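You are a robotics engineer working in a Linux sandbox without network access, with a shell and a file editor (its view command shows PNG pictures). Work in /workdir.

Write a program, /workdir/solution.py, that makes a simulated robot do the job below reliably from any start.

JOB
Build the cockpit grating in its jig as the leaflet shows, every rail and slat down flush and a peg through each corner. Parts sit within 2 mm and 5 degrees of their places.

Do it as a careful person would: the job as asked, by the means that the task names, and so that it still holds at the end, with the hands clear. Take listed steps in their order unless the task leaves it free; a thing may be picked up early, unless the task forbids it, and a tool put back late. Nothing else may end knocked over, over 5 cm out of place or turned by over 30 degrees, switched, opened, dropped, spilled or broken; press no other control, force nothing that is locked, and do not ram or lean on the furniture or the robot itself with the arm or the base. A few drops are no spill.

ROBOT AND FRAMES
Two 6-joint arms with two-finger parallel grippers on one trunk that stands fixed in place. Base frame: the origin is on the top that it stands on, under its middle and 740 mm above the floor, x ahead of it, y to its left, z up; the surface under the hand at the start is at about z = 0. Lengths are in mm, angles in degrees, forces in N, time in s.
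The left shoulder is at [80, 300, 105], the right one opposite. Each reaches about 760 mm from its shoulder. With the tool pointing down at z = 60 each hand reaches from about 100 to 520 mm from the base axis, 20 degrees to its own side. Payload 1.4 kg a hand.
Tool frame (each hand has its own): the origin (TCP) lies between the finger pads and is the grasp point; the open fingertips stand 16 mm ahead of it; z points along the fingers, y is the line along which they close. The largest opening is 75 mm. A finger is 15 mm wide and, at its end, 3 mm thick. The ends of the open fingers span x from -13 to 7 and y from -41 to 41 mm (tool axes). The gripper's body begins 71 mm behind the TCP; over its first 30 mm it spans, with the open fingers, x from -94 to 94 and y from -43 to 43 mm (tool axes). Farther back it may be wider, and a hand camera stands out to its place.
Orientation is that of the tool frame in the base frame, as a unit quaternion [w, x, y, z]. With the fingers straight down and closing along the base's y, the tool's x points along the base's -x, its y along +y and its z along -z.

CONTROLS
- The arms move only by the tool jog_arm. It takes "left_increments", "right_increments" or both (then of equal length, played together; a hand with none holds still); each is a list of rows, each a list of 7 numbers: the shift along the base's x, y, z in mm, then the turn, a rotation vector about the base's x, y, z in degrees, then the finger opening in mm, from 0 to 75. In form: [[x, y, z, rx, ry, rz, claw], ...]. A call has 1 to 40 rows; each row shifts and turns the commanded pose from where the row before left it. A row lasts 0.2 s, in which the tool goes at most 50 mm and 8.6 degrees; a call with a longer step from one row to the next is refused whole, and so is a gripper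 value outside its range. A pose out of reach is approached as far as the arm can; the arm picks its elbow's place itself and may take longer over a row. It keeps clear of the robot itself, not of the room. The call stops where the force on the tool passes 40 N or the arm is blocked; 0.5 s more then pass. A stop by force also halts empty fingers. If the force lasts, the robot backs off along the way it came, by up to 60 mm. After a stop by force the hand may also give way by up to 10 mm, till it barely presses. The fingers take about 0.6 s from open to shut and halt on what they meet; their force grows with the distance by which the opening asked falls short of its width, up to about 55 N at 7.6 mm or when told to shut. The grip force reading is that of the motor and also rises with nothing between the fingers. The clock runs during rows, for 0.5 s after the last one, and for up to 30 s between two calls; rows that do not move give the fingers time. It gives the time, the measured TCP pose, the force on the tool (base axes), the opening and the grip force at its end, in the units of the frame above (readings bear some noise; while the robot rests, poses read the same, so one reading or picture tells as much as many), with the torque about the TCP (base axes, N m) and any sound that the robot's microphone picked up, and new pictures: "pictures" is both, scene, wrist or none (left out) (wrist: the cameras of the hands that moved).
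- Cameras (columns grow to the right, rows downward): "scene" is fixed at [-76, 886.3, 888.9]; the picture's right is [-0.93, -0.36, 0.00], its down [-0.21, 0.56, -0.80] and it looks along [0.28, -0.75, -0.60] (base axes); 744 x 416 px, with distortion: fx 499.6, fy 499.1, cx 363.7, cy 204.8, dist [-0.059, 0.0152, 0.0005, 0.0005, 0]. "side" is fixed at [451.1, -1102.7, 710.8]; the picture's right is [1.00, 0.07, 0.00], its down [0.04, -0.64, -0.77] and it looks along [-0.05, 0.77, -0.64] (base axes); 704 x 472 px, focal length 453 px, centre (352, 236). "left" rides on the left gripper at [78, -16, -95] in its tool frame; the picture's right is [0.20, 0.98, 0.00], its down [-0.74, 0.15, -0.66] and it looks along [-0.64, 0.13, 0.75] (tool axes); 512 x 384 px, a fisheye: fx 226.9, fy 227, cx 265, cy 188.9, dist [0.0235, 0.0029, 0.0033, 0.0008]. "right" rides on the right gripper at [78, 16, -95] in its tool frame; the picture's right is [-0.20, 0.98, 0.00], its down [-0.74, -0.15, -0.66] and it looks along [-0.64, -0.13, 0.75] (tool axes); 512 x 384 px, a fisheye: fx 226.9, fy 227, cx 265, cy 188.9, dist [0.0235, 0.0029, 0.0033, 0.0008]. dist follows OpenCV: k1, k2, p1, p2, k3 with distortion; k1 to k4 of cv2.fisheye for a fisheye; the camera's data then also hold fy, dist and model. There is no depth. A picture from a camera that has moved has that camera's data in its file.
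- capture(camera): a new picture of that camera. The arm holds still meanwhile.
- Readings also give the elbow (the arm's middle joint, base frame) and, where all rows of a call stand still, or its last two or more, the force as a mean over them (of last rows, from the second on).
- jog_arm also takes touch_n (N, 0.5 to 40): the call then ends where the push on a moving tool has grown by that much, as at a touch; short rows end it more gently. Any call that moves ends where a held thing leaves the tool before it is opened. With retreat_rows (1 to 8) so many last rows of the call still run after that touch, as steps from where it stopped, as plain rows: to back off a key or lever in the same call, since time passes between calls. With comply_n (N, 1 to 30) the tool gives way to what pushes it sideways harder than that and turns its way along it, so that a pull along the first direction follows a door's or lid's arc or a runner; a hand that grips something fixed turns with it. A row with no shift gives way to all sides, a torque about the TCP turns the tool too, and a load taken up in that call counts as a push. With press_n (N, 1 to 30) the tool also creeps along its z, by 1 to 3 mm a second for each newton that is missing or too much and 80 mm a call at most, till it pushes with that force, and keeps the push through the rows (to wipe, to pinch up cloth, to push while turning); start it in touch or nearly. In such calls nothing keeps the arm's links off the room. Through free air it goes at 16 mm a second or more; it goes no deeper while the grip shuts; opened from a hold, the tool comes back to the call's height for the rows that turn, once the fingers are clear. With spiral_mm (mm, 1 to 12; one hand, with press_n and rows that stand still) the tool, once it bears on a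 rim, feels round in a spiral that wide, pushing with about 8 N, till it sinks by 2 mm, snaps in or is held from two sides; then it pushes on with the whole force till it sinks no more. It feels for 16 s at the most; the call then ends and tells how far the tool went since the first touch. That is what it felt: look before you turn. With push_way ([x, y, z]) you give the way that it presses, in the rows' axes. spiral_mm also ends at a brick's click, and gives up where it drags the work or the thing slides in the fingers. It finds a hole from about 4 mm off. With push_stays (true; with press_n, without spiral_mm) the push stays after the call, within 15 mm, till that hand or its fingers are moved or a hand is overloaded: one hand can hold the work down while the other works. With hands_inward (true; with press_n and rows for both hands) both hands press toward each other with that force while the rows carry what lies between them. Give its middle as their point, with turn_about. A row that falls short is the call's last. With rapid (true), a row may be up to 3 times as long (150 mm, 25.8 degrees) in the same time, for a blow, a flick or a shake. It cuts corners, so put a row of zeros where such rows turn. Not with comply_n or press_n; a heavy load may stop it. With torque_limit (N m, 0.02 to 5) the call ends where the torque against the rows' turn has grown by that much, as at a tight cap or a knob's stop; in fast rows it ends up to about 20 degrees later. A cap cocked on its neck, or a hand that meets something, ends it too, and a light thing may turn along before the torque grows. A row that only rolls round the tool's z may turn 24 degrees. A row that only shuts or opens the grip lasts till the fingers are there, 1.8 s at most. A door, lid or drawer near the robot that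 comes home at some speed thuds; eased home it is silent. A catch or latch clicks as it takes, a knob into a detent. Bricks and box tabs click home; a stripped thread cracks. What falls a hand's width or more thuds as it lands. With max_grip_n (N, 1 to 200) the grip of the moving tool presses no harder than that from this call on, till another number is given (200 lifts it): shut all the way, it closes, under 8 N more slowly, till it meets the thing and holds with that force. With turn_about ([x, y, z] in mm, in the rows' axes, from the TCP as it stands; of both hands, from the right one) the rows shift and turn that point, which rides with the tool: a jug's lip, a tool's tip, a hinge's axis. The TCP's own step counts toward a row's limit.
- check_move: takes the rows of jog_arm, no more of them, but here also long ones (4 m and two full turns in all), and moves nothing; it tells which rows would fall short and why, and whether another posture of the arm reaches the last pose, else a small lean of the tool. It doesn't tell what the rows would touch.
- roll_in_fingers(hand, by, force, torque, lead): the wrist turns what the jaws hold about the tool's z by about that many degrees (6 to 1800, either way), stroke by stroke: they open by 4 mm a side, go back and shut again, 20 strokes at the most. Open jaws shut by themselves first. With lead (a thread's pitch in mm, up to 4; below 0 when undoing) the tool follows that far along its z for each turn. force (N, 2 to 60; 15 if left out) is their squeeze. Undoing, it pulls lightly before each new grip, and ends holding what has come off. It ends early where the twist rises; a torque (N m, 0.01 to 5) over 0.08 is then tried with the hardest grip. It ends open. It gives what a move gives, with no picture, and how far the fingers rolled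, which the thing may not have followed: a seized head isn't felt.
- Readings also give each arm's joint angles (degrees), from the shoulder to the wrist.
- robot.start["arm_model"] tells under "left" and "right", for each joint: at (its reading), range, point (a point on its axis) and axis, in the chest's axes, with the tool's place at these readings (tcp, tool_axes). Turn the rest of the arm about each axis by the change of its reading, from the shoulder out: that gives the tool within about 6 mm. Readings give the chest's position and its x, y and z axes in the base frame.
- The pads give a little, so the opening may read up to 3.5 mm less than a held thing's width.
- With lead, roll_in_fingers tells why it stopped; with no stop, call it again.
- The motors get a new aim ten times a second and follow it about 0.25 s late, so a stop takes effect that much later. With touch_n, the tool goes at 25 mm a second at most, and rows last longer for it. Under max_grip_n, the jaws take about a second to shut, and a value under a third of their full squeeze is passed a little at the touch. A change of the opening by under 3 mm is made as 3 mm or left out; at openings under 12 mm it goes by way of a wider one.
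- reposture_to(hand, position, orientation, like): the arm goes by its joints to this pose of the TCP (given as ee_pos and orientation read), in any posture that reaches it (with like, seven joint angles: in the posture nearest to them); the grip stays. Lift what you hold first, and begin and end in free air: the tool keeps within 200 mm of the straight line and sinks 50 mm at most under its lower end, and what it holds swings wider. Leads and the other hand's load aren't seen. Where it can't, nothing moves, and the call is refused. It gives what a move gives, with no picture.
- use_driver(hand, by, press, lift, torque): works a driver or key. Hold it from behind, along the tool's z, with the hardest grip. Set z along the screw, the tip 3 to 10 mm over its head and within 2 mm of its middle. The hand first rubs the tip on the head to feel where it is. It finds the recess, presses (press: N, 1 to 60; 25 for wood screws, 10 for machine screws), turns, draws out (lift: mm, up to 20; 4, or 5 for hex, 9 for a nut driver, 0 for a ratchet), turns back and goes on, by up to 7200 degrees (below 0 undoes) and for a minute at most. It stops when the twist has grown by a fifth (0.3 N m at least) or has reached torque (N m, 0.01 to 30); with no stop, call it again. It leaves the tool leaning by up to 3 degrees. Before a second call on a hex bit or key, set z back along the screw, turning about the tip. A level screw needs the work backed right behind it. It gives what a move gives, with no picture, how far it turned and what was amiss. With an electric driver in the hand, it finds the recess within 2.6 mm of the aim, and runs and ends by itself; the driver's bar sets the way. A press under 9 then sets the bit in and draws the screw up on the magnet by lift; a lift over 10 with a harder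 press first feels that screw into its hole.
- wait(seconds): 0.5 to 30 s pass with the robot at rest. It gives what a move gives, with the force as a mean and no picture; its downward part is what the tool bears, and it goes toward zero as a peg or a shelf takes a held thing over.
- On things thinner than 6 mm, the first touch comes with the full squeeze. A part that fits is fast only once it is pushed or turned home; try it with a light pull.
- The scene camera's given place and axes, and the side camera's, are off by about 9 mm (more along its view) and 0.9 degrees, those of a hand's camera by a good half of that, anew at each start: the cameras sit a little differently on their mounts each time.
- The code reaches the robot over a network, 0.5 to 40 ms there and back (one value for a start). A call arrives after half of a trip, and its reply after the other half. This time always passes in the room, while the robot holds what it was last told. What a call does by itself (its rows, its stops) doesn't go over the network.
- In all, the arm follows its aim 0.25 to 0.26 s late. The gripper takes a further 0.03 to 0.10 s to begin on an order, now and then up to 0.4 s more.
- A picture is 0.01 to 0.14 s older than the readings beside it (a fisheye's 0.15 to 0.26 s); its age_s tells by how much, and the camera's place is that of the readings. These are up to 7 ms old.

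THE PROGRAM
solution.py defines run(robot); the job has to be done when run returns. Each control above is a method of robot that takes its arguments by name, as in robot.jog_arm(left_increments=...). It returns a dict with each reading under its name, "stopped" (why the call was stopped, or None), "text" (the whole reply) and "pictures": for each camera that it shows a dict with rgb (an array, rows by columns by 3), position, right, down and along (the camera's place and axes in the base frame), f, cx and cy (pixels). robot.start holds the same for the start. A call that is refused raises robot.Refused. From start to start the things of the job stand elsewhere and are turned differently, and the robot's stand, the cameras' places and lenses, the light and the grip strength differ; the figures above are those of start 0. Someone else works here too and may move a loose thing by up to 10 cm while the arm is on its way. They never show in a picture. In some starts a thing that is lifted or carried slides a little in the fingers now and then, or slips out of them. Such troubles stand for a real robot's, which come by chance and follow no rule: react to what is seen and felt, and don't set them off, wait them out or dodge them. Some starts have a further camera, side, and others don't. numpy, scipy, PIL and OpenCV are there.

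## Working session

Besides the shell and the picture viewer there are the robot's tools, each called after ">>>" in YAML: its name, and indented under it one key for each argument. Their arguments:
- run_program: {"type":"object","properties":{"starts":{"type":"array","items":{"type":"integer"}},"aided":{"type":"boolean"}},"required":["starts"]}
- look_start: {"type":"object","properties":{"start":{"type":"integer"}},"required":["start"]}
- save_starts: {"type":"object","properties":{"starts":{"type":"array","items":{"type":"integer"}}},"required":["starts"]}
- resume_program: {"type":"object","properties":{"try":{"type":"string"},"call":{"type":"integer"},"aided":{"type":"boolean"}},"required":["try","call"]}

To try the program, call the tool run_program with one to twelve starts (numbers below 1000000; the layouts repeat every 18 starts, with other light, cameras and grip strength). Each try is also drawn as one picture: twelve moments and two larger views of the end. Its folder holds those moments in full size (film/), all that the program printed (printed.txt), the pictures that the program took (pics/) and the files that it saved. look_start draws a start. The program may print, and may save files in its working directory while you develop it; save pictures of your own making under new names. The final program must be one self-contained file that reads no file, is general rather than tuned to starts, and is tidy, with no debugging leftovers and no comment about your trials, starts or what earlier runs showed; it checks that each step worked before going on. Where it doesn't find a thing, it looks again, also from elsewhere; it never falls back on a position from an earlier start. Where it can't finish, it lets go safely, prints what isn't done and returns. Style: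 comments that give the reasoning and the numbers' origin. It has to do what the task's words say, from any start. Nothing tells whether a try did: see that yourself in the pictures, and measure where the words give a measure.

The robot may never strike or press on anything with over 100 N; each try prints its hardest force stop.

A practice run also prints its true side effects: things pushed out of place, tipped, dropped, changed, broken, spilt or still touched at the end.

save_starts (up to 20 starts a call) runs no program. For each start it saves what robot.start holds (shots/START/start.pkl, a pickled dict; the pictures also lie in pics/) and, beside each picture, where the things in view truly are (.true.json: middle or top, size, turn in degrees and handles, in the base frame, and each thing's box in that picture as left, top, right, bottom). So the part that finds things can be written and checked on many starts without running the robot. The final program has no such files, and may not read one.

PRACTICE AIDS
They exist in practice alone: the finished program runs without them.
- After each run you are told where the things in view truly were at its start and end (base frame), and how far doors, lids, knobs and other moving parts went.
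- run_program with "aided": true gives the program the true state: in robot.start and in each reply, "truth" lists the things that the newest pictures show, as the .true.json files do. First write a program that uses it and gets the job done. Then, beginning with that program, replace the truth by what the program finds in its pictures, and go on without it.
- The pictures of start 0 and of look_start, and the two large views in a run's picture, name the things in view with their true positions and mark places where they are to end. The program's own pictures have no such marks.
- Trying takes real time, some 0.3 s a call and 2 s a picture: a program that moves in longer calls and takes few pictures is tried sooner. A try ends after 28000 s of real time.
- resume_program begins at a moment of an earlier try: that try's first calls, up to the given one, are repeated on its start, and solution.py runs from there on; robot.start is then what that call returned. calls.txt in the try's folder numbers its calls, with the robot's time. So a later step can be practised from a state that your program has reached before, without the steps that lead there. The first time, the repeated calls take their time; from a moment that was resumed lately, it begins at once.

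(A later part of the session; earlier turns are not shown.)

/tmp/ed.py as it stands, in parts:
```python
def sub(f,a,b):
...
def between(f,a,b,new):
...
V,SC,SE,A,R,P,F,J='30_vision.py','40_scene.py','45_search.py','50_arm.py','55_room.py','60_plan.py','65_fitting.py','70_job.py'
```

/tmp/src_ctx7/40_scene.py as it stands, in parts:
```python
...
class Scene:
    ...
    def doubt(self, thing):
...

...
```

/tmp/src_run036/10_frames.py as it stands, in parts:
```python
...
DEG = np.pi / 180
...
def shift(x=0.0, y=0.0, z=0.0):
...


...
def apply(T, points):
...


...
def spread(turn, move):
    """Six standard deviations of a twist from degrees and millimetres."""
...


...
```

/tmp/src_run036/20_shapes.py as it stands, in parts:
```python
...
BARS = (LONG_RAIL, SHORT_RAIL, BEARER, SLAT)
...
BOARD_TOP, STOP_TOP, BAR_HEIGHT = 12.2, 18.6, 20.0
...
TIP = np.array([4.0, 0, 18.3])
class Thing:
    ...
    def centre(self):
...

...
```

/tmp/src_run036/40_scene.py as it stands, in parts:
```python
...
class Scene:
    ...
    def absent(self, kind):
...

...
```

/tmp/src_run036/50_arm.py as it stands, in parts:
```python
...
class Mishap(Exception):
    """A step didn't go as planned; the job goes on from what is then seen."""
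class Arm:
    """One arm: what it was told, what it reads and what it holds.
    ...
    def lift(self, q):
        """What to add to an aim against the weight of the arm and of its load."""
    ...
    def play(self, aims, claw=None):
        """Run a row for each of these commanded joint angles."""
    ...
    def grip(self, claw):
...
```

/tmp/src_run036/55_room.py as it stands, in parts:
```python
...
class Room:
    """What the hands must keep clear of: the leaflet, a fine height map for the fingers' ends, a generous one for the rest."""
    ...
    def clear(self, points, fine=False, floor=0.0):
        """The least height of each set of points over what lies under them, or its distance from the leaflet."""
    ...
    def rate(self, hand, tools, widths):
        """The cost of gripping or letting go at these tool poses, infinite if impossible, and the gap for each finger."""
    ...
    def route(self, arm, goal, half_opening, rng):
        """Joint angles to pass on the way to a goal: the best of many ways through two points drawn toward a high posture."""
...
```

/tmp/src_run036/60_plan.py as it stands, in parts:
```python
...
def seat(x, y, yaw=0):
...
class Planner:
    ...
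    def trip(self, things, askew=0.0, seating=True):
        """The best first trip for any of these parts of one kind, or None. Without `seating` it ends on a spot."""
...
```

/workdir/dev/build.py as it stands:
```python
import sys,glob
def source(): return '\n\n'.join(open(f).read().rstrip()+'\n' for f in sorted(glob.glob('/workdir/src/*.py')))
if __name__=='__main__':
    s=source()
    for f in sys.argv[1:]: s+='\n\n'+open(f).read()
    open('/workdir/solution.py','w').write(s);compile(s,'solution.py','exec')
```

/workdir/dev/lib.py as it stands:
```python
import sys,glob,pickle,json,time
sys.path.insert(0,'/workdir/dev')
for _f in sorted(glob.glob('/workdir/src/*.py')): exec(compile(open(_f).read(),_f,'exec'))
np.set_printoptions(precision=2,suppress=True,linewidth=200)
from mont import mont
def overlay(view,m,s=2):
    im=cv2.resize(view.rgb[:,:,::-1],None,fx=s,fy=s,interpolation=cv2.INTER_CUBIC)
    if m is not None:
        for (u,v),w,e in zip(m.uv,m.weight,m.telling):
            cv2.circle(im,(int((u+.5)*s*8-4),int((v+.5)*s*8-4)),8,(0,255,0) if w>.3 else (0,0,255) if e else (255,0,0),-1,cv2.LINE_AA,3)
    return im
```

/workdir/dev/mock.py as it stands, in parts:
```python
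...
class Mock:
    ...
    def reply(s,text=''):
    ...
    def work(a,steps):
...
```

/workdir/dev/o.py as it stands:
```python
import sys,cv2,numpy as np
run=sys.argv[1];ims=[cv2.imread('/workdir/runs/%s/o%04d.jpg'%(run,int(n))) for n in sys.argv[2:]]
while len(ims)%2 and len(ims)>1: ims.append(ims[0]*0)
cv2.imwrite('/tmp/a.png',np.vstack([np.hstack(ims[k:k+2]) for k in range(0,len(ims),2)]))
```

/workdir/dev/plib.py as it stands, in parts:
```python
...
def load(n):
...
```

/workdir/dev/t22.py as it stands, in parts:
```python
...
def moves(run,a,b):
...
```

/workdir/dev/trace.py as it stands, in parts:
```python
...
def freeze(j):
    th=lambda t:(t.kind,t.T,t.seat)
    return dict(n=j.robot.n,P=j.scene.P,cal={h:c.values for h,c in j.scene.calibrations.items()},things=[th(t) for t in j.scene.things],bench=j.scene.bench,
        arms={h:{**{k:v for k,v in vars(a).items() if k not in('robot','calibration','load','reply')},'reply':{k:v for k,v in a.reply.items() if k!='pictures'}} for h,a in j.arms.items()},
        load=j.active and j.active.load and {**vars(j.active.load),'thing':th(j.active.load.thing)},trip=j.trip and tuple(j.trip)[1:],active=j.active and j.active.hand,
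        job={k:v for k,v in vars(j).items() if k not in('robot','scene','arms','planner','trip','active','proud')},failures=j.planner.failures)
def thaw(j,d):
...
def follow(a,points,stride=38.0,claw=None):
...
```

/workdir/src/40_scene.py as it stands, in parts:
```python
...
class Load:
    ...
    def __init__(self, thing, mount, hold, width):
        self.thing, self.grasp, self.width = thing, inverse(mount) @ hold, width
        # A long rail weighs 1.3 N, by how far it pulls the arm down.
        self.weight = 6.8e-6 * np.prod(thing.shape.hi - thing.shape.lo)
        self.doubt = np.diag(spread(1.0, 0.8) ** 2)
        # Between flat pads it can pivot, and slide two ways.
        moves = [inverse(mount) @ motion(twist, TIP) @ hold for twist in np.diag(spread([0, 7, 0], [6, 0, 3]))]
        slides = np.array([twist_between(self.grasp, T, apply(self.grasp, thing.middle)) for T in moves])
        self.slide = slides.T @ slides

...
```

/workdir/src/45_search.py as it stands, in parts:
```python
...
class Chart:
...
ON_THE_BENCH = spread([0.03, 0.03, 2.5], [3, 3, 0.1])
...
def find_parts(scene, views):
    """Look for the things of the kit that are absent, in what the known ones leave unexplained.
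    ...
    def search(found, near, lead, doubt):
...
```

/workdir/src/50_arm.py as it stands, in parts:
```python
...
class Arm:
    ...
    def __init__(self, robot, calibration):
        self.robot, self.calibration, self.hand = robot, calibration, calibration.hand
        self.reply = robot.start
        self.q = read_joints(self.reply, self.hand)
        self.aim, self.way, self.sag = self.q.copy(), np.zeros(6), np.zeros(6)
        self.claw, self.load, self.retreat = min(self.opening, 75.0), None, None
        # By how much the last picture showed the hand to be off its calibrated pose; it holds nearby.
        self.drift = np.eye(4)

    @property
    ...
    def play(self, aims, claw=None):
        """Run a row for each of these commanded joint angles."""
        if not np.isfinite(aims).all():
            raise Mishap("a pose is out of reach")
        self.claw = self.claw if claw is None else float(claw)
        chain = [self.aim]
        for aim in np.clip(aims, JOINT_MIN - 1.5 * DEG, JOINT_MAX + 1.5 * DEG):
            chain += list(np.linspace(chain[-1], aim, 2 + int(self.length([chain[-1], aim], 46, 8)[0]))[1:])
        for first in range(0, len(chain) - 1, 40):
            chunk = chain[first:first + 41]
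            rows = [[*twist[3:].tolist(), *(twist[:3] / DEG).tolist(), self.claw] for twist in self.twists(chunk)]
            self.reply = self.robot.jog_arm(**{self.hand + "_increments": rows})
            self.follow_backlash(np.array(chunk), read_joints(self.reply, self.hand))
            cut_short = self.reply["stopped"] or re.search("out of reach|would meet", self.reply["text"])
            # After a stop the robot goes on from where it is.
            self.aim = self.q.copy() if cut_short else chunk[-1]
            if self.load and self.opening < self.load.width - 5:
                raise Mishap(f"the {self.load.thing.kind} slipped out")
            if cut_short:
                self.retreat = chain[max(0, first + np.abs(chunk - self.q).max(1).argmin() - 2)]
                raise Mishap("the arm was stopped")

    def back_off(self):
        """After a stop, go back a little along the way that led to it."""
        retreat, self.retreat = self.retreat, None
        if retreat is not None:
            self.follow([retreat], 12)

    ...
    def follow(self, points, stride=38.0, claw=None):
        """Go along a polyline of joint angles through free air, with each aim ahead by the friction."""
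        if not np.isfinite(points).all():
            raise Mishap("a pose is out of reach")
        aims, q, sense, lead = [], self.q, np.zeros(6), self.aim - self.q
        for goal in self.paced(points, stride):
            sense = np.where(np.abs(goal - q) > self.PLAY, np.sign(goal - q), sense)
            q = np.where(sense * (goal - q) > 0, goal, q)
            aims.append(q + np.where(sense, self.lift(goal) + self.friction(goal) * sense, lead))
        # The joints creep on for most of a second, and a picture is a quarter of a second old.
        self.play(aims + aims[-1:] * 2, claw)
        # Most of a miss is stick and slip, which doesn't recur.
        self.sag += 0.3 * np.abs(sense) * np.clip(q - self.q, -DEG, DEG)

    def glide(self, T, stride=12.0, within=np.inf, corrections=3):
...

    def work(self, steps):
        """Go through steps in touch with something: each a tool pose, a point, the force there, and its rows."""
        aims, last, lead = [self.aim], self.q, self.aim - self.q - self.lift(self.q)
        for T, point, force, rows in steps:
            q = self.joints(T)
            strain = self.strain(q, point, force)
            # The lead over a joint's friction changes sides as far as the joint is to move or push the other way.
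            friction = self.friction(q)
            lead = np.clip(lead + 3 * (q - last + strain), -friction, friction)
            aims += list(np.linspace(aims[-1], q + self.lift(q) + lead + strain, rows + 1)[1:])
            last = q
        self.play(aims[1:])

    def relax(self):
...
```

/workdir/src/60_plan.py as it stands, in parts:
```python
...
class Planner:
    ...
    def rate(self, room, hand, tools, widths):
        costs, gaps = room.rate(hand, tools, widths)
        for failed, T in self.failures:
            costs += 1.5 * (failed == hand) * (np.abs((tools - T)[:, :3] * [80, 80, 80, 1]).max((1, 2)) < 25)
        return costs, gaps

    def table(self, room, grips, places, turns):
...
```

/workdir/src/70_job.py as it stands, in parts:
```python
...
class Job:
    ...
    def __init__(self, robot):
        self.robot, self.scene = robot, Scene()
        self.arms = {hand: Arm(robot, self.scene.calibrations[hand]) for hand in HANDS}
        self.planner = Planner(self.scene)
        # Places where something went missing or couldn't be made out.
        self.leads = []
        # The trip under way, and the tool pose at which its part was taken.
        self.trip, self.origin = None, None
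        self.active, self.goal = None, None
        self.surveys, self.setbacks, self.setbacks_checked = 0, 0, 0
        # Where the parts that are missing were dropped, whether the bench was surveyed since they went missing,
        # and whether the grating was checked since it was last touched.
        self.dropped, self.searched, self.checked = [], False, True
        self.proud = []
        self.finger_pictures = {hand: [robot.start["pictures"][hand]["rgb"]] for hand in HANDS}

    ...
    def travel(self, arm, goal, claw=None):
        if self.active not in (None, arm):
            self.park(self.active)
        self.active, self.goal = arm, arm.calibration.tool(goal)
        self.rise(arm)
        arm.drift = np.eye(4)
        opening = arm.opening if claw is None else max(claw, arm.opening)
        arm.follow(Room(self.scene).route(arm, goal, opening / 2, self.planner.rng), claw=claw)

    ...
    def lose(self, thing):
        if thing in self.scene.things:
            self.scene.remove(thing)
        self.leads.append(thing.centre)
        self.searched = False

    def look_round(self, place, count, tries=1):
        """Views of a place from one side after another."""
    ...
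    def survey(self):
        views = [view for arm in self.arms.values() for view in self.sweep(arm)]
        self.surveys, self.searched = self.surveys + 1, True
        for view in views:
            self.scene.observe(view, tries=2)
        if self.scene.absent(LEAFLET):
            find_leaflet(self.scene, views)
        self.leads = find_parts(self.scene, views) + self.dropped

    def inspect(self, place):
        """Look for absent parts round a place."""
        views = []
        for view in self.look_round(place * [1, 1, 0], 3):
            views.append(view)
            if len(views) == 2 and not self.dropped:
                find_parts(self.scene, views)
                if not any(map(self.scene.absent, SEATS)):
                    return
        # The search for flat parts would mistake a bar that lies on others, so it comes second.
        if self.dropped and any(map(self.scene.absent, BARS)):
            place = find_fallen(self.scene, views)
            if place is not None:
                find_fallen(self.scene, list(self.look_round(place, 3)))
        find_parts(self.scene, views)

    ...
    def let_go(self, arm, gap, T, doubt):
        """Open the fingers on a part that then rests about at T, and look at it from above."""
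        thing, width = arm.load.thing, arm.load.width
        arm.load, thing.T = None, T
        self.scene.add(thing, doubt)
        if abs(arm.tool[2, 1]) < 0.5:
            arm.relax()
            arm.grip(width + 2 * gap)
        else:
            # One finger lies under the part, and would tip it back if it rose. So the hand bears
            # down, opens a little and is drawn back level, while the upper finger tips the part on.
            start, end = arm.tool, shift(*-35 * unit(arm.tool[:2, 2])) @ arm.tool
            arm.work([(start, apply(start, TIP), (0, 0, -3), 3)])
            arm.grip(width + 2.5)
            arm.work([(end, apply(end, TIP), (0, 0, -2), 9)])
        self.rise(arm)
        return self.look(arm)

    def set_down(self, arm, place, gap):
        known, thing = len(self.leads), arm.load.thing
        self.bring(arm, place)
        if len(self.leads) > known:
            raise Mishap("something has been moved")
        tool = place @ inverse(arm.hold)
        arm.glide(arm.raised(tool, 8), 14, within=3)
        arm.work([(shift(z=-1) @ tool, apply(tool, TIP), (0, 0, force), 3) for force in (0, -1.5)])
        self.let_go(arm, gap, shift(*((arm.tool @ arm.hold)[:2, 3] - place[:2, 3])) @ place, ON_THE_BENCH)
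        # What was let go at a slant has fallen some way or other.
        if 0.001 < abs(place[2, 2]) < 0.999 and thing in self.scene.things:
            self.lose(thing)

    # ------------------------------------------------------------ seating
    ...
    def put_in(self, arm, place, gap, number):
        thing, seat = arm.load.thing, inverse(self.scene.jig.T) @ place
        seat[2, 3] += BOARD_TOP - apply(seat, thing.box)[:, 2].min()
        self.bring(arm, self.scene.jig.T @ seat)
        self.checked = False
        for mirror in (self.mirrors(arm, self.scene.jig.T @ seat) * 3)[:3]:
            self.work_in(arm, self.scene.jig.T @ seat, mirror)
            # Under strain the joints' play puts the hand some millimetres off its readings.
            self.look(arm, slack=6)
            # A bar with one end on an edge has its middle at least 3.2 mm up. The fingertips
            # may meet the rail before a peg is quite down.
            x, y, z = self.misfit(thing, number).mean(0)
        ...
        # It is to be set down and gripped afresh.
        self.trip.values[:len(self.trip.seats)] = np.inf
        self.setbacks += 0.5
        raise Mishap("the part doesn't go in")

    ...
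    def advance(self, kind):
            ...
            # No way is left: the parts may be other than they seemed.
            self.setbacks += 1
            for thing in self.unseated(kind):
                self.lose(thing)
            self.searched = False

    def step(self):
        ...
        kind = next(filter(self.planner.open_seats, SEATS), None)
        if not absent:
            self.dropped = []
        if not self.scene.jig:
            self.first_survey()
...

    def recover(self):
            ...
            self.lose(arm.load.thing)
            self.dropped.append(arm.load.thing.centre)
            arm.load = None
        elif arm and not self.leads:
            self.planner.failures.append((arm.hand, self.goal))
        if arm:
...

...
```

```bash
cd /workdir && python - <<'EOF'
exec(open('/workdir/dev/rl.py').read())
np.set_printoptions(precision=1,suppress=True,linewidth=200)
M=pickle.load(open('runs/038_start5/moves.pkl','rb'))
for m in M:
    if 608<=m['n']<=650 or m['n'] in range(335,344) or m['n'] in range(440,449): print(m['n']+1,m['hand'][0],'q0',m['q0']/DEG,'goal',m['goal']/DEG,'q',m['q']/DEG,'sag',m['sag']/DEG)
import os
for n in sorted(int(f[6:-4]) for f in os.listdir('runs/038_start5') if f.startswith('state_')):
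    if 617<=n<=680 or n in(342,448,472,500):
        d=pickle.load(open('runs/038_start5/state_%d.pkl'%n,'rb'));a=d['arms'][d['active']];print(n,d['active'],a['q']/DEG,'aim',a['aim']/DEG,'off',d['cal'][d['active']][:6]/DEG,a['reply'][d['active']+'_joint angles'])
EOF
sed -n '/#607 /,/#632 /p' runs/038_start5/out.txt | cut -c1-200 | head -30
```

```text
337 r q0 [ 44.2  52.9 -30.9 -35.   66.6 -10. ] goal [ 44.5  56.5 -25.5 -42.9  66.7  -9.7] q [ 44.6  56.8 -26.5 -42.1  66.7  -8.9] sag [ 0.  -0.3  0.1  0.4  0.1  0.1]
338 r q0 [ 44.6  56.8 -26.5 -42.1  66.7  -8.9] goal [ 44.5  56.4 -25.5 -42.9  66.7  -9.8] q [ 44.6  56.6 -25.3 -43.2  66.8  -9.7] sag [ 0.  -0.4  0.4  0.2  0.1 -0.2]
342 r q0 [ 44.4  57.5 -25.2 -43.6  67.7  -9.5] goal [ 44.5  58.7 -23.8 -44.1  63.8  -8.7] q [ 44.   58.2 -23.6 -46.1  69.8  -9.4] sag [ 0.  -0.5  0.3  0.3  0.1 -0.2]
343 r q0 [ 44.   58.2 -23.6 -46.1  69.8  -9.4] goal [ 43.9  54.  -28.  -37.3  69.8  -9.2] q [ 44.   55.5 -24.5 -40.   63.8  -7.6] sag [ 0.  -0.3  0.3  0.6 -0.2  0.1]
344 r q0 [ 44.   55.5 -24.5 -40.   63.8  -7.6] goal [-80. -10.  10. -10.   0.   0.] q [-79.2 -10.8  16.5 -15.5  -1.   -1. ] sag [ 0.  -0.6 -0.   0.9 -0.2 -0.2]
441 r q0 [ 35.7  51.9 -24.9 -71.1  58.1 -42.1] goal [ 35.7  55.3 -18.7 -82.4  57.8 -43.6] q [ 35.7  57.3 -22.4 -79.7  58.  -43.2] sag [ 0.5 -0.2 -6.4  6.   0.6 -0.8]
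442 r q0 [ 35.7  57.3 -22.4 -79.7  58.  -43.2] goal [ 35.8  55.3 -18.7 -82.4  57.8 -43.6] q [ 35.7  56.9 -22.4 -79.4  58.  -43.1] sag [ 0.5 -0.5 -6.1  5.7  0.5 -0.9]
443 r q0 [ 35.7  56.9 -22.4 -79.4  58.  -43.1] goal [ 35.8  55.3 -18.7 -82.4  57.8 -43.6] q [ 35.7  56.6 -22.1 -80.   58.  -43.3] sag [ 0.5 -0.8 -5.8  5.4  0.4 -1. ]
444 r q0 [ 35.7  56.6 -22.1 -80.   58.  -43.3] goal [ 35.8  55.3 -18.7 -82.4  57.8 -43.6] q [ 35.7  56.2 -22.1 -79.6  58.  -43.3] sag [ 0.5 -1.1 -5.5  5.1  0.4 -1.1]
448 r q0 [ 35.9  57.7 -22.9 -78.5  57.4 -41.9] goal [ 36.4  57.6 -24.7 -74.7  55.  -43.3] q [ 36.5  58.6 -27.4 -73.3  54.9 -44.2] sag [ 0.5 -1.4 -5.2  4.8  0.3 -1.2]
449 r q0 [ 36.5  58.6 -27.4 -73.3  54.9 -44.2] goal [ 36.5  55.6 -31.2 -66.5  54.9 -44.2] q [ 36.6  54.9 -31.1 -66.8  54.9 -44.2] sag [ 0.4 -1.4 -4.9  4.5  0.3 -1. ]
610 r q0 [-70.7  37.6 -26.6 -14.3   1.   12.8] goal [-70.4  39.3 -22.1 -19.2   0.6  13.1] q [-70.3  39.7 -22.5 -19.8   0.6  13. ] sag [-0.  -0.4 -5.6  5.7  0.3  0.2]
611 r q0 [-70.3  39.7 -22.5 -19.8   0.6  13. ] goal [-70.4  39.2 -22.1 -19.2   0.6  13.1] q [-70.1  39.4 -22.3 -19.2   0.4  13.1] sag [-0.1 -0.5 -5.5  5.9  0.3  0.2]
613 r q0 [-70.1  39.4 -22.3 -19.2   0.4  13.1] goal [-70.6  39.3 -21.  -20.5   0.8  13.1] q [-70.6  39.1 -20.9 -20.8   0.9  13.1] sag [-0.1 -0.6 -5.5  5.9  0.3  0.2]
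614 r q0 [-70.6  39.1 -20.9 -20.8   0.9  13.1] goal [-70.7  40.  -17.5 -24.6   0.7  13.2] q [-70.7  40.5 -18.2 -24.8   0.6  13.1] sag [-0.1 -0.5 -5.5  6.   0.3  0.2]
615 r q0 [-70.7  40.5 -18.2 -24.8   0.6  13.1] goal [-70.7  40.  -17.5 -24.6   0.7  13.2] q [-70.7  40.3 -17.8 -24.3   0.5  13.1] sag [-0.1 -0.6 -5.3  6.   0.3  0.2]
618 r q0 [-70.3  37.1 -24.9 -15.    0.4  12.8] goal [-90.8  19.4   2.2 -29.9  23.4 -92.8] q [-90.9  18.9  -3.3 -23.7  23.6 -92.4] sag [-0.1 -0.7 -5.2  5.9  0.3  0.2]
620 r q0 [-90.9  18.9  -3.3 -23.7  23.6 -92.4] goal [ -88.3   11.1  -16.   -10.4   20.4 -111. ] q [ -88.6   10.5  -20.6   -5.    20.8 -110.7] sag [-0.  -0.6 -4.9  5.6  0.2  0.1]
625 r q0 [ -88.     6.9  -23.4   -2.4   20.1 -108.5] goal [ -88.3    9.1  -23.1   -2.4   20.5 -109.5] q [ -88.     8.   -26.8   -2.8   20.3 -109.6] sag [ 0.  -0.4 -4.6  5.3  0.1  0. ]
629 r q0 [-85.5   0.7 -22.6  -2.2  16.  -86.1] goal [-85.8   1.8 -22.   -2.3  16.3 -86.9] q [-86.    0.9 -25.6  -2.4  16.6 -86.4] sag [-0.1 -0.1 -4.3  5.3  0.2  0. ]
631 r q0 [-86.    0.9 -25.   -2.4  16.6 -85.4] goal [-86.1   2.2 -26.   -2.2  16.8 -87.1] q [-85.9   1.8 -29.   -2.1  16.8 -86.7] sag [-0.   0.2 -4.   5.3  0.1 -0.1]
632 r q0 [-85.9   1.8 -29.   -2.1  16.8 -86.7] goal [-80. -10.  10. -10.   0.   0.] q [-81.   -9.5   5.8  -4.9   1.5   1.5] sag [-0.   0.3 -3.7  5.3  0.1 -0.3]
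633 l q0 [ 81.3 -12.4  12.2  -9.6  -0.6  -1.1] goal [ 70.  10.  -8.  -6.  36. -90.] q [ 70.3   8.9  -5.9  -5.9  36.3 -89.5] sag [ 0.3  0.4 -4.5  4.5  0.4 -0.1]
636 l q0 [ 70.3   8.9  -5.9  -5.9  36.2 -89.7] goal [ 25.  10.  -8.  -6.  36. -90.] q [ 24.4   9.9  -7.4  -4.6  35.8 -89.2] sag [ 0.2  0.7 -4.8  4.5  0.3 -0.3]
638 l q0 [ 24.4   9.9  -7.4  -4.6  35.8 -89.2] goal [-20.  10.  -8.  -6.  36. -90.] q [-20.8  10.4  -7.8  -5.1  36.4 -89.1] sag [ 0.4  0.7 -5.   4.2  0.4 -0.5]
640 l q0 [-20.8  10.4  -7.8  -5.1  36.4 -89.1] goal [-65.  10.  -8.  -6.  36. -90.] q [-65.1  11.2  -9.2  -5.3  35.8 -89.7] sag [ 0.6  0.6 -5.1  3.9  0.2 -0.8]
642 l q0 [-65.1  11.2  -9.2  -5.3  35.8 -89.7] goal [-60.  10.  -8.  -6. -36.  90.] q [-59.9   9.5  -7.4  -7.7 -35.2  90. ] sag [ 0.6  0.3 -4.8  3.7  0.3 -0.8]
644 l q0 [-59.9   9.5  -7.4  -7.7 -35.2  90. ] goal [-15.  10.  -8.  -6. -36.  90.] q [-15.4   8.9  -6.5  -7.6 -35.6  90.7] sag [ 0.6  0.5 -5.   4.   0.1 -0.8]
646 l q0 [-15.4   8.9  -6.5  -7.6 -35.6  90.7] goal [ 30.  10.  -8.  -6. -36.  90.] q [ 30.    8.9  -6.6  -7.  -35.8  90. ] sag [ 0.7  0.8 -5.3  4.3 -0.  -0.8]
648 l q0 [ 30.    8.9  -6.6  -7.  -35.8  90. ] goal [ 75.  10.  -8.  -6. -36.  90.] q [ 75.9   8.8  -6.4  -6.5 -36.1  89.1] sag [ 0.7  1.1 -5.6  4.6 -0.1 -0.8]
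650 l q0 [ 75.9   8.8  -6.4  -6.5 -36.1  89.1] goal [ 80. -10.  10. -10.   0.   0.] q [ 81.  -10.5   9.9  -9.3  -0.7  -1.4] sag [ 0.4  1.4 -5.9  4.8 -0.1 -0.8]
342 right [ 44.   58.2 -23.6 -46.1  69.8  -9.4] aim [ 44.4  59.1 -23.1 -44.1  63.6  -8.6] off [-0.1  0.4  0.4  1.5 -1.6 -0.8] [44.0, 58.2, 0.0, 66.4, 43.9, 20.2, 9.4]
448 right [ 36.5  58.6 -27.4 -73.3  54.9 -44.2] aim [ 37.1  57.7 -30.3 -69.6  55.  -44.8] off [-0.1  0.4  0.4  1.5 -1.6 -0.8] [36.5, 58.6, 0.0, 62.6, 16.7, 35.1, 44.2]
472 left [-37.5  33.7  28.3 -19.9  59.   44.1] aim [-37.1  33.   29.3 -24.3  55.9  44.2] off [-0.2  0.5  0.8 -0.7 -1.3 -0.3] [37.5, 33.7, 0.0, 118.3, 70.1, 149.0, 44.1]
500 left [-21.2  44.3  -4.3 -49.7  59.8 -13.5] aim [-20.5  41.7  -5.4 -47.   59.7 -14.7] off [-0.2  0.5  0.7 -0.7 -1.3 -0.2] [21.2, 44.3, 0.0, 85.7, 40.3, 149.8, -13.5]
617 right [-70.3  37.1 -24.9 -15.    0.4  12.8] aim [-70.3  37.1 -24.9 -15.    0.4  12.8] off [-0.2  0.4  0.4  1.5 -1.6 -0.9] [-70.3, 37.1, 0.0, 65.1, 75.0, 89.6, -12.8]
623 right [ -88.3    9.1  -23.1   -2.4   20.5 -109.5] aim [ -88.3    9.1  -23.1   -2.4   20.5 -109.5] off [-0.2  0.4  0.4  1.4 -1.6 -0.9] [-88.3, 9.1, 0.0, 66.9, 87.6, 69.5, 109.5]
625 right [ -88.     8.   -26.8   -2.8   20.3 -109.6] aim [ -88.5    9.2  -27.3   -2.4   20.9 -109.7] off [-0.2  0.4  0.4  1.4 -1.6 -0.9] [-88.0, 8.0, 0.0, 63.2, 87.2, 69.7, 109.6]
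627 right [-85.8   1.8 -22.   -2.3  16.3 -86.9] aim [-85.8   1.8 -22.   -2.3  16.3 -86.9] off [-0.2  0.4  0.4  1.4 -1.6 -0.9] [-85.8, 1.8, 0.0, 68.0, 87.7, 73.7, 86.9]
629 right [-86.    0.9 -25.6  -2.4  16.6 -86.4] aim [-86.1   2.2 -26.   -2.2  16.8 -87.1] off [-0.2  0.4  0.4  1.4 -1.6 -0.9] [-86.0, 0.9, 0.0, 64.4, 87.6, 73.4, 86.4]
631 right [-85.9   1.8 -29.   -2.1  16.8 -86.7] aim [-86.    2.8 -30.4  -0.5  17.2 -87.5] off [-0.2  0.4  0.4  1.4 -1.6 -0.9] [-85.9, 1.8, 0.0, 61.0, 87.9, 73.2, 86.7]
652 right [-80.8  -9.3   3.7  -2.5   1.2   3.3] aim [-80.8  -9.3   3.7  -2.5   1.2   3.3] off [-0.2  0.4  0.4  1.4 -1.6 -0.9] [-80.8, -9.3, 0.0, 93.7, 87.5, 88.8, -3.3]
654 right [-80.8  -9.3   3.7  -2.4   1.2   3.3] aim [-80.8  -9.3   3.7  -2.5   1.2   3.3] off [-0.2  0.4  0.4  1.4 -1.6 -0.9] [-80.8, -9.3, 0.0, 93.7, 87.5, 88.8, -3.3]
656 right [-80.8  -9.3   3.7  -2.4   1.2   3.3] aim [-80.8  -9.3   3.7  -2.4   1.2   3.3] off [-0.2  0.4  0.4  1.4 -1.6 -0.9] [-80.8, -9.3, 0.0, 93.7, 87.6, 88.8, -3.3]
658 right [-80.7  -9.6   3.7  -2.5   0.9   2.7] aim [-80.7  -8.8   3.7  -2.5   1.1   3. ] off [-0.2  0.4  0.4  1.4 -1.6 -0.9] [-80.7, -9.6, 0.0, 93.7, 87.6, 89.1, -2.7]
660 right [-80.6  -8.5   3.9  -2.4   0.8   2.6] aim [-80.6  -8.2   3.7  -2.5   1.2   2.8] off [-0.2  0.4  0.4  1.4 -1.6 -0.9] [-80.6, -8.5, 0.0, 93.9, 87.6, 89.2, -2.6]
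662 right [-80.4  -7.7   0.6  -2.4   1.    2.4] aim [-80.6  -7.6  -0.1  -2.4   1.4   2.8] off [-0.2  0.4  0.4  1.4 -1.6 -0.9] [-80.4, -7.7, 0.0, 90.6, 87.6, 89.0, -2.4]
664 right [-80.5  -7.7  -3.2  -2.3   1.5   2.8] aim [-80.6  -7.7  -3.6  -2.4   1.6   2.9] off [-0.2  0.4  0.4  1.4 -1.6 -0.9] [-80.5, -7.7, 0.0, 86.8, 87.7, 88.5, -2.8]
666 right [-80.4  -8.1  -5.7  -2.3   1.5   2.6] aim [-80.6  -7.8  -6.8  -2.3   1.8   2.8] off [-0.2  0.4  0.4  1.4 -1.6 -0.9] [-80.4, -8.1, 0.0, 84.3, 87.7, 88.5, -2.6]
668 right [-80.4  -8.   -9.1  -2.2   1.7   2.7] aim [-80.5  -7.4  -9.7  -2.3   2.1   2.9] off [-0.2  0.4  0.4  1.4 -1.6 -0.9] [-80.4, -8.0, 0.0, 80.9, 87.8, 88.3, -2.7]
670 right [-80.3  -7.3 -11.6  -2.2   2.2   2.9] aim [-80.4  -6.9 -12.3  -2.2   2.4   3. ] off [-0.2  0.4  0.4  1.4 -1.6 -0.9] [-80.3, -7.3, 0.0, 78.4, 87.8, 87.8, -2.9]
672 right [-80.4  -6.9 -13.9  -2.3   2.7   3.1] aim [-80.3  -6.5 -14.5  -2.2   2.6   3.2] off [-0.2  0.4  0.4  1.4 -1.6 -0.9] [-80.4, -6.8, 0.0, 76.1, 87.7, 87.3, -3.1]
674 right [-80.2  -7.1 -15.1  -2.3   2.7   3.1] aim [-80.2  -7.1 -15.1  -2.3   2.7   3.1] off [-0.2  0.4  0.4  1.4 -1.6 -0.9] [-80.2, -7.1, 0.0, 74.9, 87.7, 87.3, -3.1]
676 right [-80.   -6.8 -16.9  -2.1   2.8   3.1] aim [-79.8  -6.7 -17.1  -2.3   2.9   3.2] off [-0.2  0.4  0.4  1.4 -1.6 -0.9] [-80.0, -6.8, 0.0, 73.1, 87.9, 87.2, -3.1]
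678 right [-79.4  -7.8 -16.5  -2.3   2.6   2.7] aim [-79.5  -6.4 -18.7  -0.5   3.    3.3] off [-0.2  0.4  0.4  1.4 -1.6 -0.9] [-79.4, -7.8, 0.0, 73.5, 87.7, 87.4, -2.7]
#607 t1175 FETCH lb(194,-698) right tip [-29.5   0.    4.2] tilt 0 askew 0 spots 0 q [-71.  40. -17. -25.   1.  13.]
    look 609 drift 0.19 0.3  
    look 612 drift 0.14 0.3  
    glide miss 1.3 
    gripped 19.1
   !! 617 stopped in row 5 (right hand): the held thing left the tool; the commanded pose is now the measured one | ['stopped in row 5 (right hand): the held thing left the tool; the commanded pose is
   #617 t1193 MISHAP <run_path>.Mishap: the long bearer slipped out
   #617 t1193 LOST lb(194,-695)
#617 t1193 INSPECT [ 194.9 -695.2   63.2]
    look 619 drift 0.04 0.1  ['sr(258,-192)0.46/21']
    look 621 drift 0.07 0.9  
   !! 622 None | ['right hand out of reach, approached as far as the arm can: row 1 (row 1: joint 4 at its end (1 is at the shoulder); short by 6.0 mm and 1.0 degrees)']
   #622 t1202 MISHAP <run_path>.Mishap: the arm was stopped
   !! 623 None | ['right hand out of reach, approached as far as the arm can: row 1 (row 1: joint 4 at its end (1 is at the shoulder); short by 11.0 mm and 1.0 degrees)']
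   !! 624 None | ['right hand out of reach, approached as far as the arm can: row 1 (row 1: joint 4 at its end (1 is at the shoulder); short by 11.0 mm and 1.0 degrees)']
   #624 t1204 MISHAP <run_path>.Mishap: the arm was stopped
   !! 626 None | ['right hand out of reach, approached as far as the arm can: row 5 (row 5: joint 4 at its end (1 is at the shoulder); short by 5.0 mm and 3.0 degrees)']
   #626 t1207 MISHAP <run_path>.Mishap: the arm was stopped
   !! 627 None | ['right hand out of reach, approached as far as the arm can: row 1 (row 1: joint 4 at its end (1 is at the shoulder); short by 12.0 mm and 1.0 degrees)']
   !! 628 None | ['right hand out of reach, approached as far as the arm can: row 1 (row 1: joint 4 at its end (1 is at the shoulder); short by 11.0 mm and 2.0 degrees)']
   #628 t1209 MISHAP <run_path>.Mishap: the arm was stopped
   !! 630 None | ['right hand out of reach, approached as far as the arm can: row 1 (row 1: joint 4 at its end (1 is at the shoulder); short by 4.0 mm and 2.0 degrees)']
   #630 t1212 MISHAP <run_path>.Mishap: the arm was stopped
   !! 651 None | ['right hand out of reach, approached as far as the arm can: row 1 (row 1: joint 4 at its end (1 is at the shoulder); short by 7.0 mm and 1.0 degrees)']
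   #651 t1256 MISHAP <run_path>.Mishap: the arm was stopped
   !! 652 None | ['right hand out of reach, approached as far as the arm can: row 1 (row 1: joint 4 at its end (1 is at the shoulder); short by 9.0 mm and 1.0 degrees)']
   !! 653 None | ['right hand out of reach, approached as far as the arm can: row 1 (row 1: joint 4 at its end (1 is at the shoulder); short by 9.0 mm and 1.0 degrees)']
   #653 t1258 MISHAP <run_path>.Mishap: the arm was stopped
   !! 655 None | ['right hand out of reach, approached as far as the arm can: row 1 (row 1: joint 4 at its end (1 is at the shoulder); short by 10.0 mm and 1.0 degrees)']
   #655 t1260 MISHAP <run_path>.Mishap: the arm was stopped
```

```bash
cd /workdir && sed -n '/#350 /,/#419 /p' runs/038_start16/out.txt | cut -c1-200 | head -40; sed -n '/#721 /,/#741 /p' runs/038_start16/out.txt | cut -c1-200 | head -16; sed -n '/#112 /,/#121 /p' runs/038_start8/out.txt | cut -c1-200 | head; python dev/o.py 038_start16 $(sed -n '/#350 /,/#375 /p' runs/038_start16/out.txt | grep look | awk '{print $2}' | tail -4)
```

```text
   #350 t636 MISHAP <run_path>.Mishap: slipped out (test)
   #350 t636 LOST cs(470,-291)
#350 t636 INSPECT [ 470.3 -291.2   76.1]
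    look 352 drift 0.13 0.3  ['sr(522,-190)0.55/50']
    look 354 drift 0.02 1.0  
    look 356 drift 0.16 1.4  ['cp(521,-281)0.43/18']
    FALLEN False [ 428.4 -358.7   25.1]
    look 358 drift 0.10 0.3  
    look 360 drift 0.05 1.0  
    look 362 drift 0.19 0.7  ['l(665,-166)0.21/117', 'sr(522,-190)0.34/15', 'cp(521,-281)0.49/14']
    FALLEN True None
    absent {} last ['cs(458,-330)[466.8 -335.6 28.4|-57.4 -42.7 35.3]']
    truth [([464.0, -330.0, 31.0], 70, [-3.0, 65.0])]
#362 t670 FETCH cs(458,-330) left tip [-71.4   0.   10.2] tilt 65 askew 65 spots 250 q [ -50.   61.  -31.  -93.  -22. -100.]
    look 366 drift 0.21 0.6  ['cs(457,-707)0.40/101', 'sr(522,-190)0.42/82']
    look 369 drift 0.14 0.4  ['j(390,-190)0.44/70', 'cs(457,-707)0.46/79', 'sr(522,-190)0.41/91', 'lb(390,-148)0.51/98', 'cs(458,-330)0.40/22']
    glide miss 1.2 
    glide miss 1.5 
   #375 t708 LOST cs(458,-330)
   #375 t708 MISHAP <run_path>.Mishap: the grip missed
#375 t708 INSPECT [ 458.6 -330.1   30.9]
    look 380 drift 0.07 0.5  ['sr(522,-190)0.45/33', 'cp(521,-281)0.06/22']
    look 382 drift 0.04 0.6  ['cp(521,-281)0.32/16']
    look 384 drift 0.14 1.4  ['cp(521,-281)0.14/13']
    absent {'cross slat': 1} last ['lb(389,-233)[389.8 -233.3 12.4|0.0 0.0 -0.3]']
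    truth [([394.0, -233.0, 22.0], 0, [12.0, 32.0])]
#419 t806 SURVEYED absent {'cross slat': 1} leads [] fingers []
#721 t1480 SURVEYED absent {'cross slat': 1} leads [[476.0, -347.0, 10.0]] fingers []
#721 t1480 INSPECT [ 476.3 -346.9   10. ]
    look 724 drift 0.10 0.3  
    look 727 drift 0.24 1.1  ['cs(432,-190)0.53/26']
    look 729 drift 0.18 0.3  ['cp(259,-99)0.47/15']
    absent {} last ['cs(469,-350)[469.8 -350.8 0.0|0.0 -0.0 74.5]']
    truth [([475.0, -351.0, 29.0], 86, [-1.0, 59.0])]
#729 t1514 FETCH cs(469,-350) right tip [-25.5   0.   12.2] tilt 0 askew 0 spots 0 q [ -3.  33.  -6. -29.  -2.  77.]
    look 731 drift 0.09 0.4  ['l(665,-166)0.17/53', 'cp(259,-99)0.51/18']
    look 733 drift 0.13 0.2  ['l(665,-166)0.11/43', 'sr(523,-191)0.30/18', 'cs(470,-350)0.49/90']
    glide miss 1.9 
    gripped 19.3
    look 738 drift 0.13 0.8 hold [0.7 -0.8 -2.9|-0.1 0.4 0.3] 0.56/54 ['l(665,-166)0.18/55']
#738 t1533 PUTIN cross slat 0 gap 3.5 q [ 30.   3.  31. -37.  -2.  59.]
   DROPPED at [ 404. -249.   76.]
   #741 t1537 MISHAP <run_path>.Mishap: slipped out (test)
#112 t225 FETCH lr(523,276) left tip [22.  -0.8 10. ] tilt 20 askew 0 spots 76 q [ -6.  33.  -8. -44.  13.  41.]
    look 114 drift 0.16 0.4  
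    look 116 drift 0.17 0.5  
    glide miss 0.7 
    gripped 19.3
    look 121 drift 0.10 0.2 hold [1.1 0.0 0.3|0.0 -0.1 0.1] 0.75/69 
#121 t244 SETDOWN [-112.7 154.3 6.8|-20.8 -17.5 78.8] 5.5
```

View /tmp/a.png

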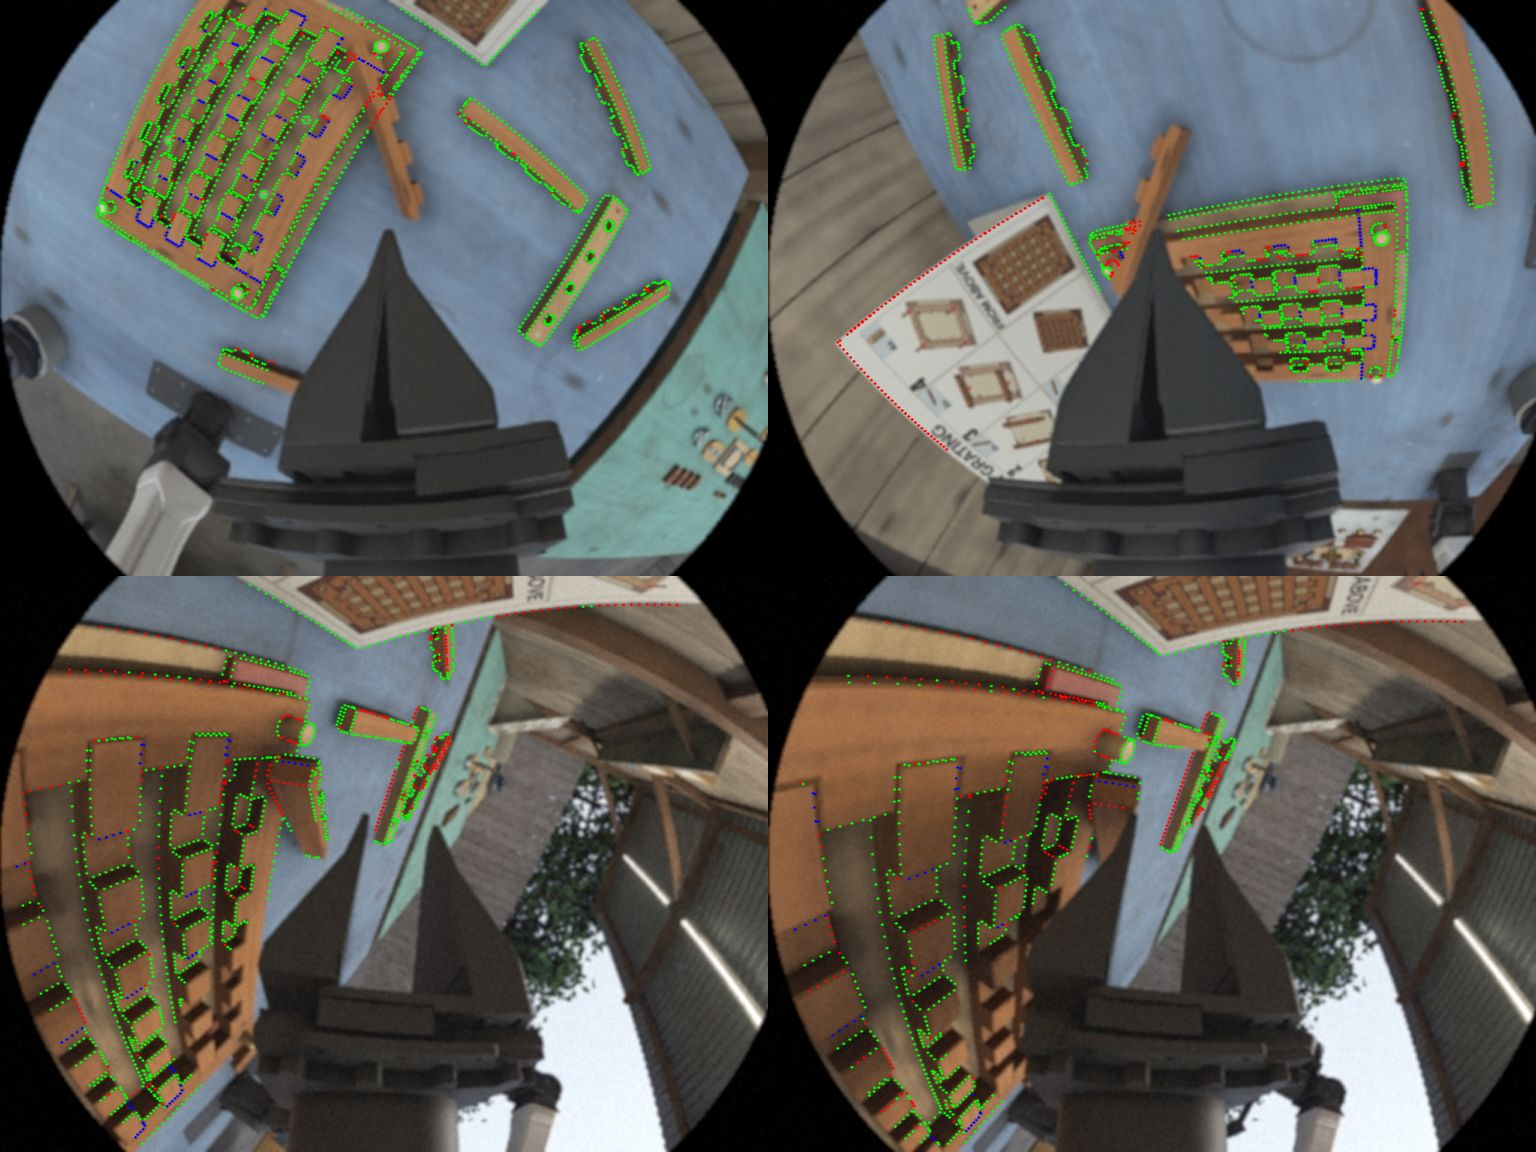

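```bash
cd /workdir && python - <<'EOF'
exec(open('/tmp/ed.py').read())
# --- arm: the robot's aim after a row that fell short
sub(A,'''        self.claw, self.load, self.retreat = min(self.opening, 75.0), None, None
''','''        self.claw, self.load, self.retreat = min(self.opening, 75.0), None, None
        # Moves are given as steps, so the robot's own aim has to be tracked; after a row that fell short it is in doubt.
        self.astray = False
''')
between(A,'''            cut_short = self.reply["stopped"]''','''    def back_off''','''            short = re.search(r"out of reach\\D*(\\d+)", self.reply["text"])
            self.aim = chunk[-1]
            if self.reply["stopped"]:
                self.aim, self.astray = self.q.copy(), False
            elif short:
                ends = np.sort(chunk[min(int(short[1]), len(rows)) - 1:][:2], axis=0)
                self.aim, self.astray = np.clip(self.q + self.lift(self.q), *ends), True
            if self.load and self.opening < self.load.width - 5:
                raise Mishap(f"the {self.load.thing.kind} slipped out")
            if self.reply["stopped"] or short:
                self.retreat = chain[max(0, first + np.abs(chunk - self.q).max(1).argmin() - 2)]
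                raise Mishap("the arm was stopped")

''')
sub(A,'''        self.sag += 0.3 * np.abs(sense) * np.clip(q - self.q, -DEG, DEG)
''','''        self.sag += 0.3 * (not self.astray) * np.abs(sense) * np.clip(q - self.q, -DEG, DEG)

    def fly(self, points, claw):
        """As `follow`, far from everything. There the miss shows by how much the robot's aim was astray."""
        self.follow(points, claw=claw)
        if self.astray:
            self.aim, self.astray = self.aim + self.q - points[-1], False
            self.follow(points[-1:])
''')
sub(A,'''    def work(self, steps):''','''    def work(self, steps, claw=None):''')
sub(A,'''        self.play(aims[1:])
''','''        self.play(aims[1:], claw)
''')
sub(J,'''        arm.follow(Room(self.scene).route(arm, goal, opening / 2, self.planner.rng), claw=claw)''',
      '''        arm.fly(Room(self.scene).route(arm, goal, opening / 2, self.planner.rng), claw)''')
sub(J,'''            arm.work([(start, apply(start, TIP), (0, 0, -3), 3)])
            arm.grip(width + 2.5)
            arm.work([(end, apply(end, TIP), (0, 0, -2), 9)])
''','''            arm.work([(start, apply(start, TIP), (0, 0, -3), 5), (end, apply(end, TIP), (0, 0, -2), 9)], width + 2.5)
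''')
# --- set down: look anew at what may lie otherwise than believed
sub(J,'''        self.let_go(arm, gap, shift(*((arm.tool @ arm.hold)[:2, 3] - place[:2, 3])) @ place, ON_THE_BENCH)
        # What was let go at a slant has fallen some way or other.
        if 0.001 < abs(place[2, 2]) < 0.999 and thing in self.scene.things:
            self.lose(thing)
''','''        # What is let go at a slant falls some way or other, and what didn't fit may have another face up than it seemed.
        unknown = 0.001 < abs(place[2, 2]) < 0.999 or arm.load.refused
        try:
            self.let_go(arm, gap, shift(*((arm.tool @ arm.hold)[:2, 3] - place[:2, 3])) @ place, ON_THE_BENCH)
        finally:
            if unknown and thing in self.scene.things:
                self.lose(thing)
''')
sub(J,'''        self.trip.values[:len(self.trip.seats)] = np.inf
''','''        self.trip.values[:len(self.trip.seats)], arm.load.refused = np.inf, True
''')
sub(SC,'''        self.doubt = np.diag(spread(1.0, 0.8) ** 2)
''','''        self.doubt = np.diag(spread(1.0, 0.8) ** 2)
        # Whether it has failed to go into a seat.
        self.refused = False
''')
# --- missing parts
between(J,'''        # Places where something went missing''','''        # The trip under way''','''        # Places where something went missing or couldn't be made out, and the missing parts as they were last known.
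        self.leads, self.missing = [], []
''')
between(J,'''        # Where the parts that are missing were dropped''','''        self.proud = []''','''        # Whether the bench was surveyed since a part went missing, and the grating checked since it was last touched.
        self.searched, self.checked = False, True
''')
sub(J,'''        self.leads.append(thing.centre)
''','''        self.leads.append(thing.centre)
        self.missing.append(thing)
''')
sub(J,'''find_parts(self.scene, views) + self.dropped''','''find_parts(self.scene, views) + [thing.centre for thing in self.missing[:3]]''')
sub(J,'''        views = []
        for view in self.look_round(place * [1, 1, 0], 3):
            views.append(view)
            if len(views) == 2 and not self.dropped:
''','''        # The search for flat parts would mistake a bar that fell or lay on others, so then it comes second.
        views, flat = [], all(thing.centre[2] < BAR_HEIGHT for thing in self.missing)
        for view in self.look_round(place * [1, 1, 0], 3):
            views.append(view)
            if len(views) == 2 and flat:
''')
sub(J,'''        # The search for flat parts would mistake a bar that lies on others, so it comes second.
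        if self.dropped and any(map(self.scene.absent, BARS)):''','''        if any(map(self.scene.absent, BARS)):''')
sub(J,'''        if not absent:
            self.dropped = []
''','''        self.missing = [thing for thing in self.missing if self.scene.absent(thing.kind)]
''')
sub(J,'''            self.dropped.append(arm.load.thing.centre)
            arm.load = None
        elif arm and not self.leads:
''','''            arm.load = None
        elif arm:
''')
sub(J,'''            self.setbacks += 1
''','''            self.setbacks += 1
            self.planner.failures.clear()
''')
sub(P,'''        costs, gaps = room.rate(hand, tools, widths)
        for failed, T in self.failures:
            costs += 1.5 * (failed == hand) * (np.abs((tools - T)[:, :3] * [80, 80, 80, 1]).max((1, 2)) < 25)
        return costs, gaps
''','''        """As `Room.rate`; poses within 25 mm and 18 degrees of a failure cost more, and after three are given up."""
        costs, gaps = room.rate(hand, tools, widths)
        count = sum(np.abs((tools - T)[:, :3] * [80, 80, 80, 1]).max((1, 2)) < 25 for failed, T in self.failures if failed == hand)
        return costs + np.where(count < 3, 1.5 * count, np.inf), gaps
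''')
EOF
grep -n "dropped" src/70_job.py dev/trace.py dev/mock.py; grep -n "failures" src/*.py
```

```text
src/70_job.py:473:        """After a mishap: note a dropped part, back off from a stop, and keep the next plan from repeating the move."""
src/60_plan.py:130:        self.failures = []
src/60_plan.py:135:        count = sum(np.abs((tools - T)[:, :3] * [80, 80, 80, 1]).max((1, 2)) < 25 for failed, T in self.failures if failed == hand)
src/70_job.py:233:        self.planner.failures.append((arm.hand, self.origin))
src/70_job.py:440:            self.planner.failures.clear()
src/70_job.py:480:            self.planner.failures.append((arm.hand, self.goal))
```

```bash
cd /workdir && sed -i "s/'trip','active','proud')/'trip','active','proud','missing')/" dev/trace.py && python dev/build.py dev/trace.py && (OMP_NUM_THREADS=1 timeout 560 python dev/t65.py 0 > /tmp/t65_0.txt 2>&1 &) ; OMP_NUM_THREADS=1 timeout 560 python dev/mock.py 3 2>&1 | tail -5; cat /tmp/t65_0.txt | cut -c1-150
```

```text
The grating is built.
mock done: calls 497 pics 168 sim s 793 real 142
27_10   l:66/54 82/77 78/88 78/67 75/36 r:69/80 99/83 69/48X
27_3   l:86/88 66/63 66/41X r:80/88 79/89 85/88 84/81
27_5   l:69/59X 87/90 68/0 69/25X r:67/56X 80/88 81/87 83/86 76/83
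29_11   l:70/50X 85/86 r:80/89 79/83 81/81 78/72
29_22   l:69/62X 85/92 r:66/53X 66/59X 82/90 82/89 81/82 74/0
29_25   l:70/91 85/94 69/30X r:80/90 80/91 85/88 82/81
29_31   l:70/88 88/91 r:68/38X 87/88 74/93 84/88 82/89
30_0   l:70/90 87/92 r:66/86 67/49X 80/91 77/93 77/84 76/60
34_36   l:72/90 85/93 66/39X r:66/85 67/44X 81/91 79/92 80/86 76/46
34_39   l:85/90 r:81/89 79/92 88/90 81/85
34_44   l:92/83 r:68/4X 69/25X 76/90 78/80 82/80 78/74
34_48   l:66/71X 85/91 67/89 66/43X r:82/88 81/90 83/84 77/76
36_54   l:69/2X 86/92 67/0 68/38X r:81/91 80/91 80/81 75/0
36_60   l:85/76 r:67/16X 81/75 80/78 81/63
36_64   l:66/61>65 82/79 76/88 78/67 75/22 r:69/2X 99/84 68/72
36_67   l:69/90 88/93 r:89/87 74/91 83/88 80/88
37_55   l:68/58X 81/81 68/0 r:75/87 78/90 74/73 71/0
37_57   l:67/72X 86/89 69/64 68/40X r:77/90 80/91 83/91 79/81
37_62   l:92/81 66/24X r:79/88 79/85 84/83 78/75
37_66   l:66/70X 84/90 66/31 r:78/92 78/92 79/88 75/79
37_70   l:69/63X 87/91 66/4X 68/41X r:67/38X 86/93 77/93 80/77 77/73
38_1   l:67/80X 80/84 r:67/45X 81/85 78/89 78/78 75/51
38_16   l:69/55X 85/90 68/9 67/38X r:87/90 77/91 77/79 74/68
38_3   l:86/88 67/41X r:81/88 80/88 85/88 84/82
38_8   l:92/82 68/65>70 69/56>65 r:68/34X 69/15X 78/88 77/80 84/80 82/79
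```

```bash
cd /workdir
python dev/build.py dev/trace.py dev/z_over.py
```

```text
(no output)
```

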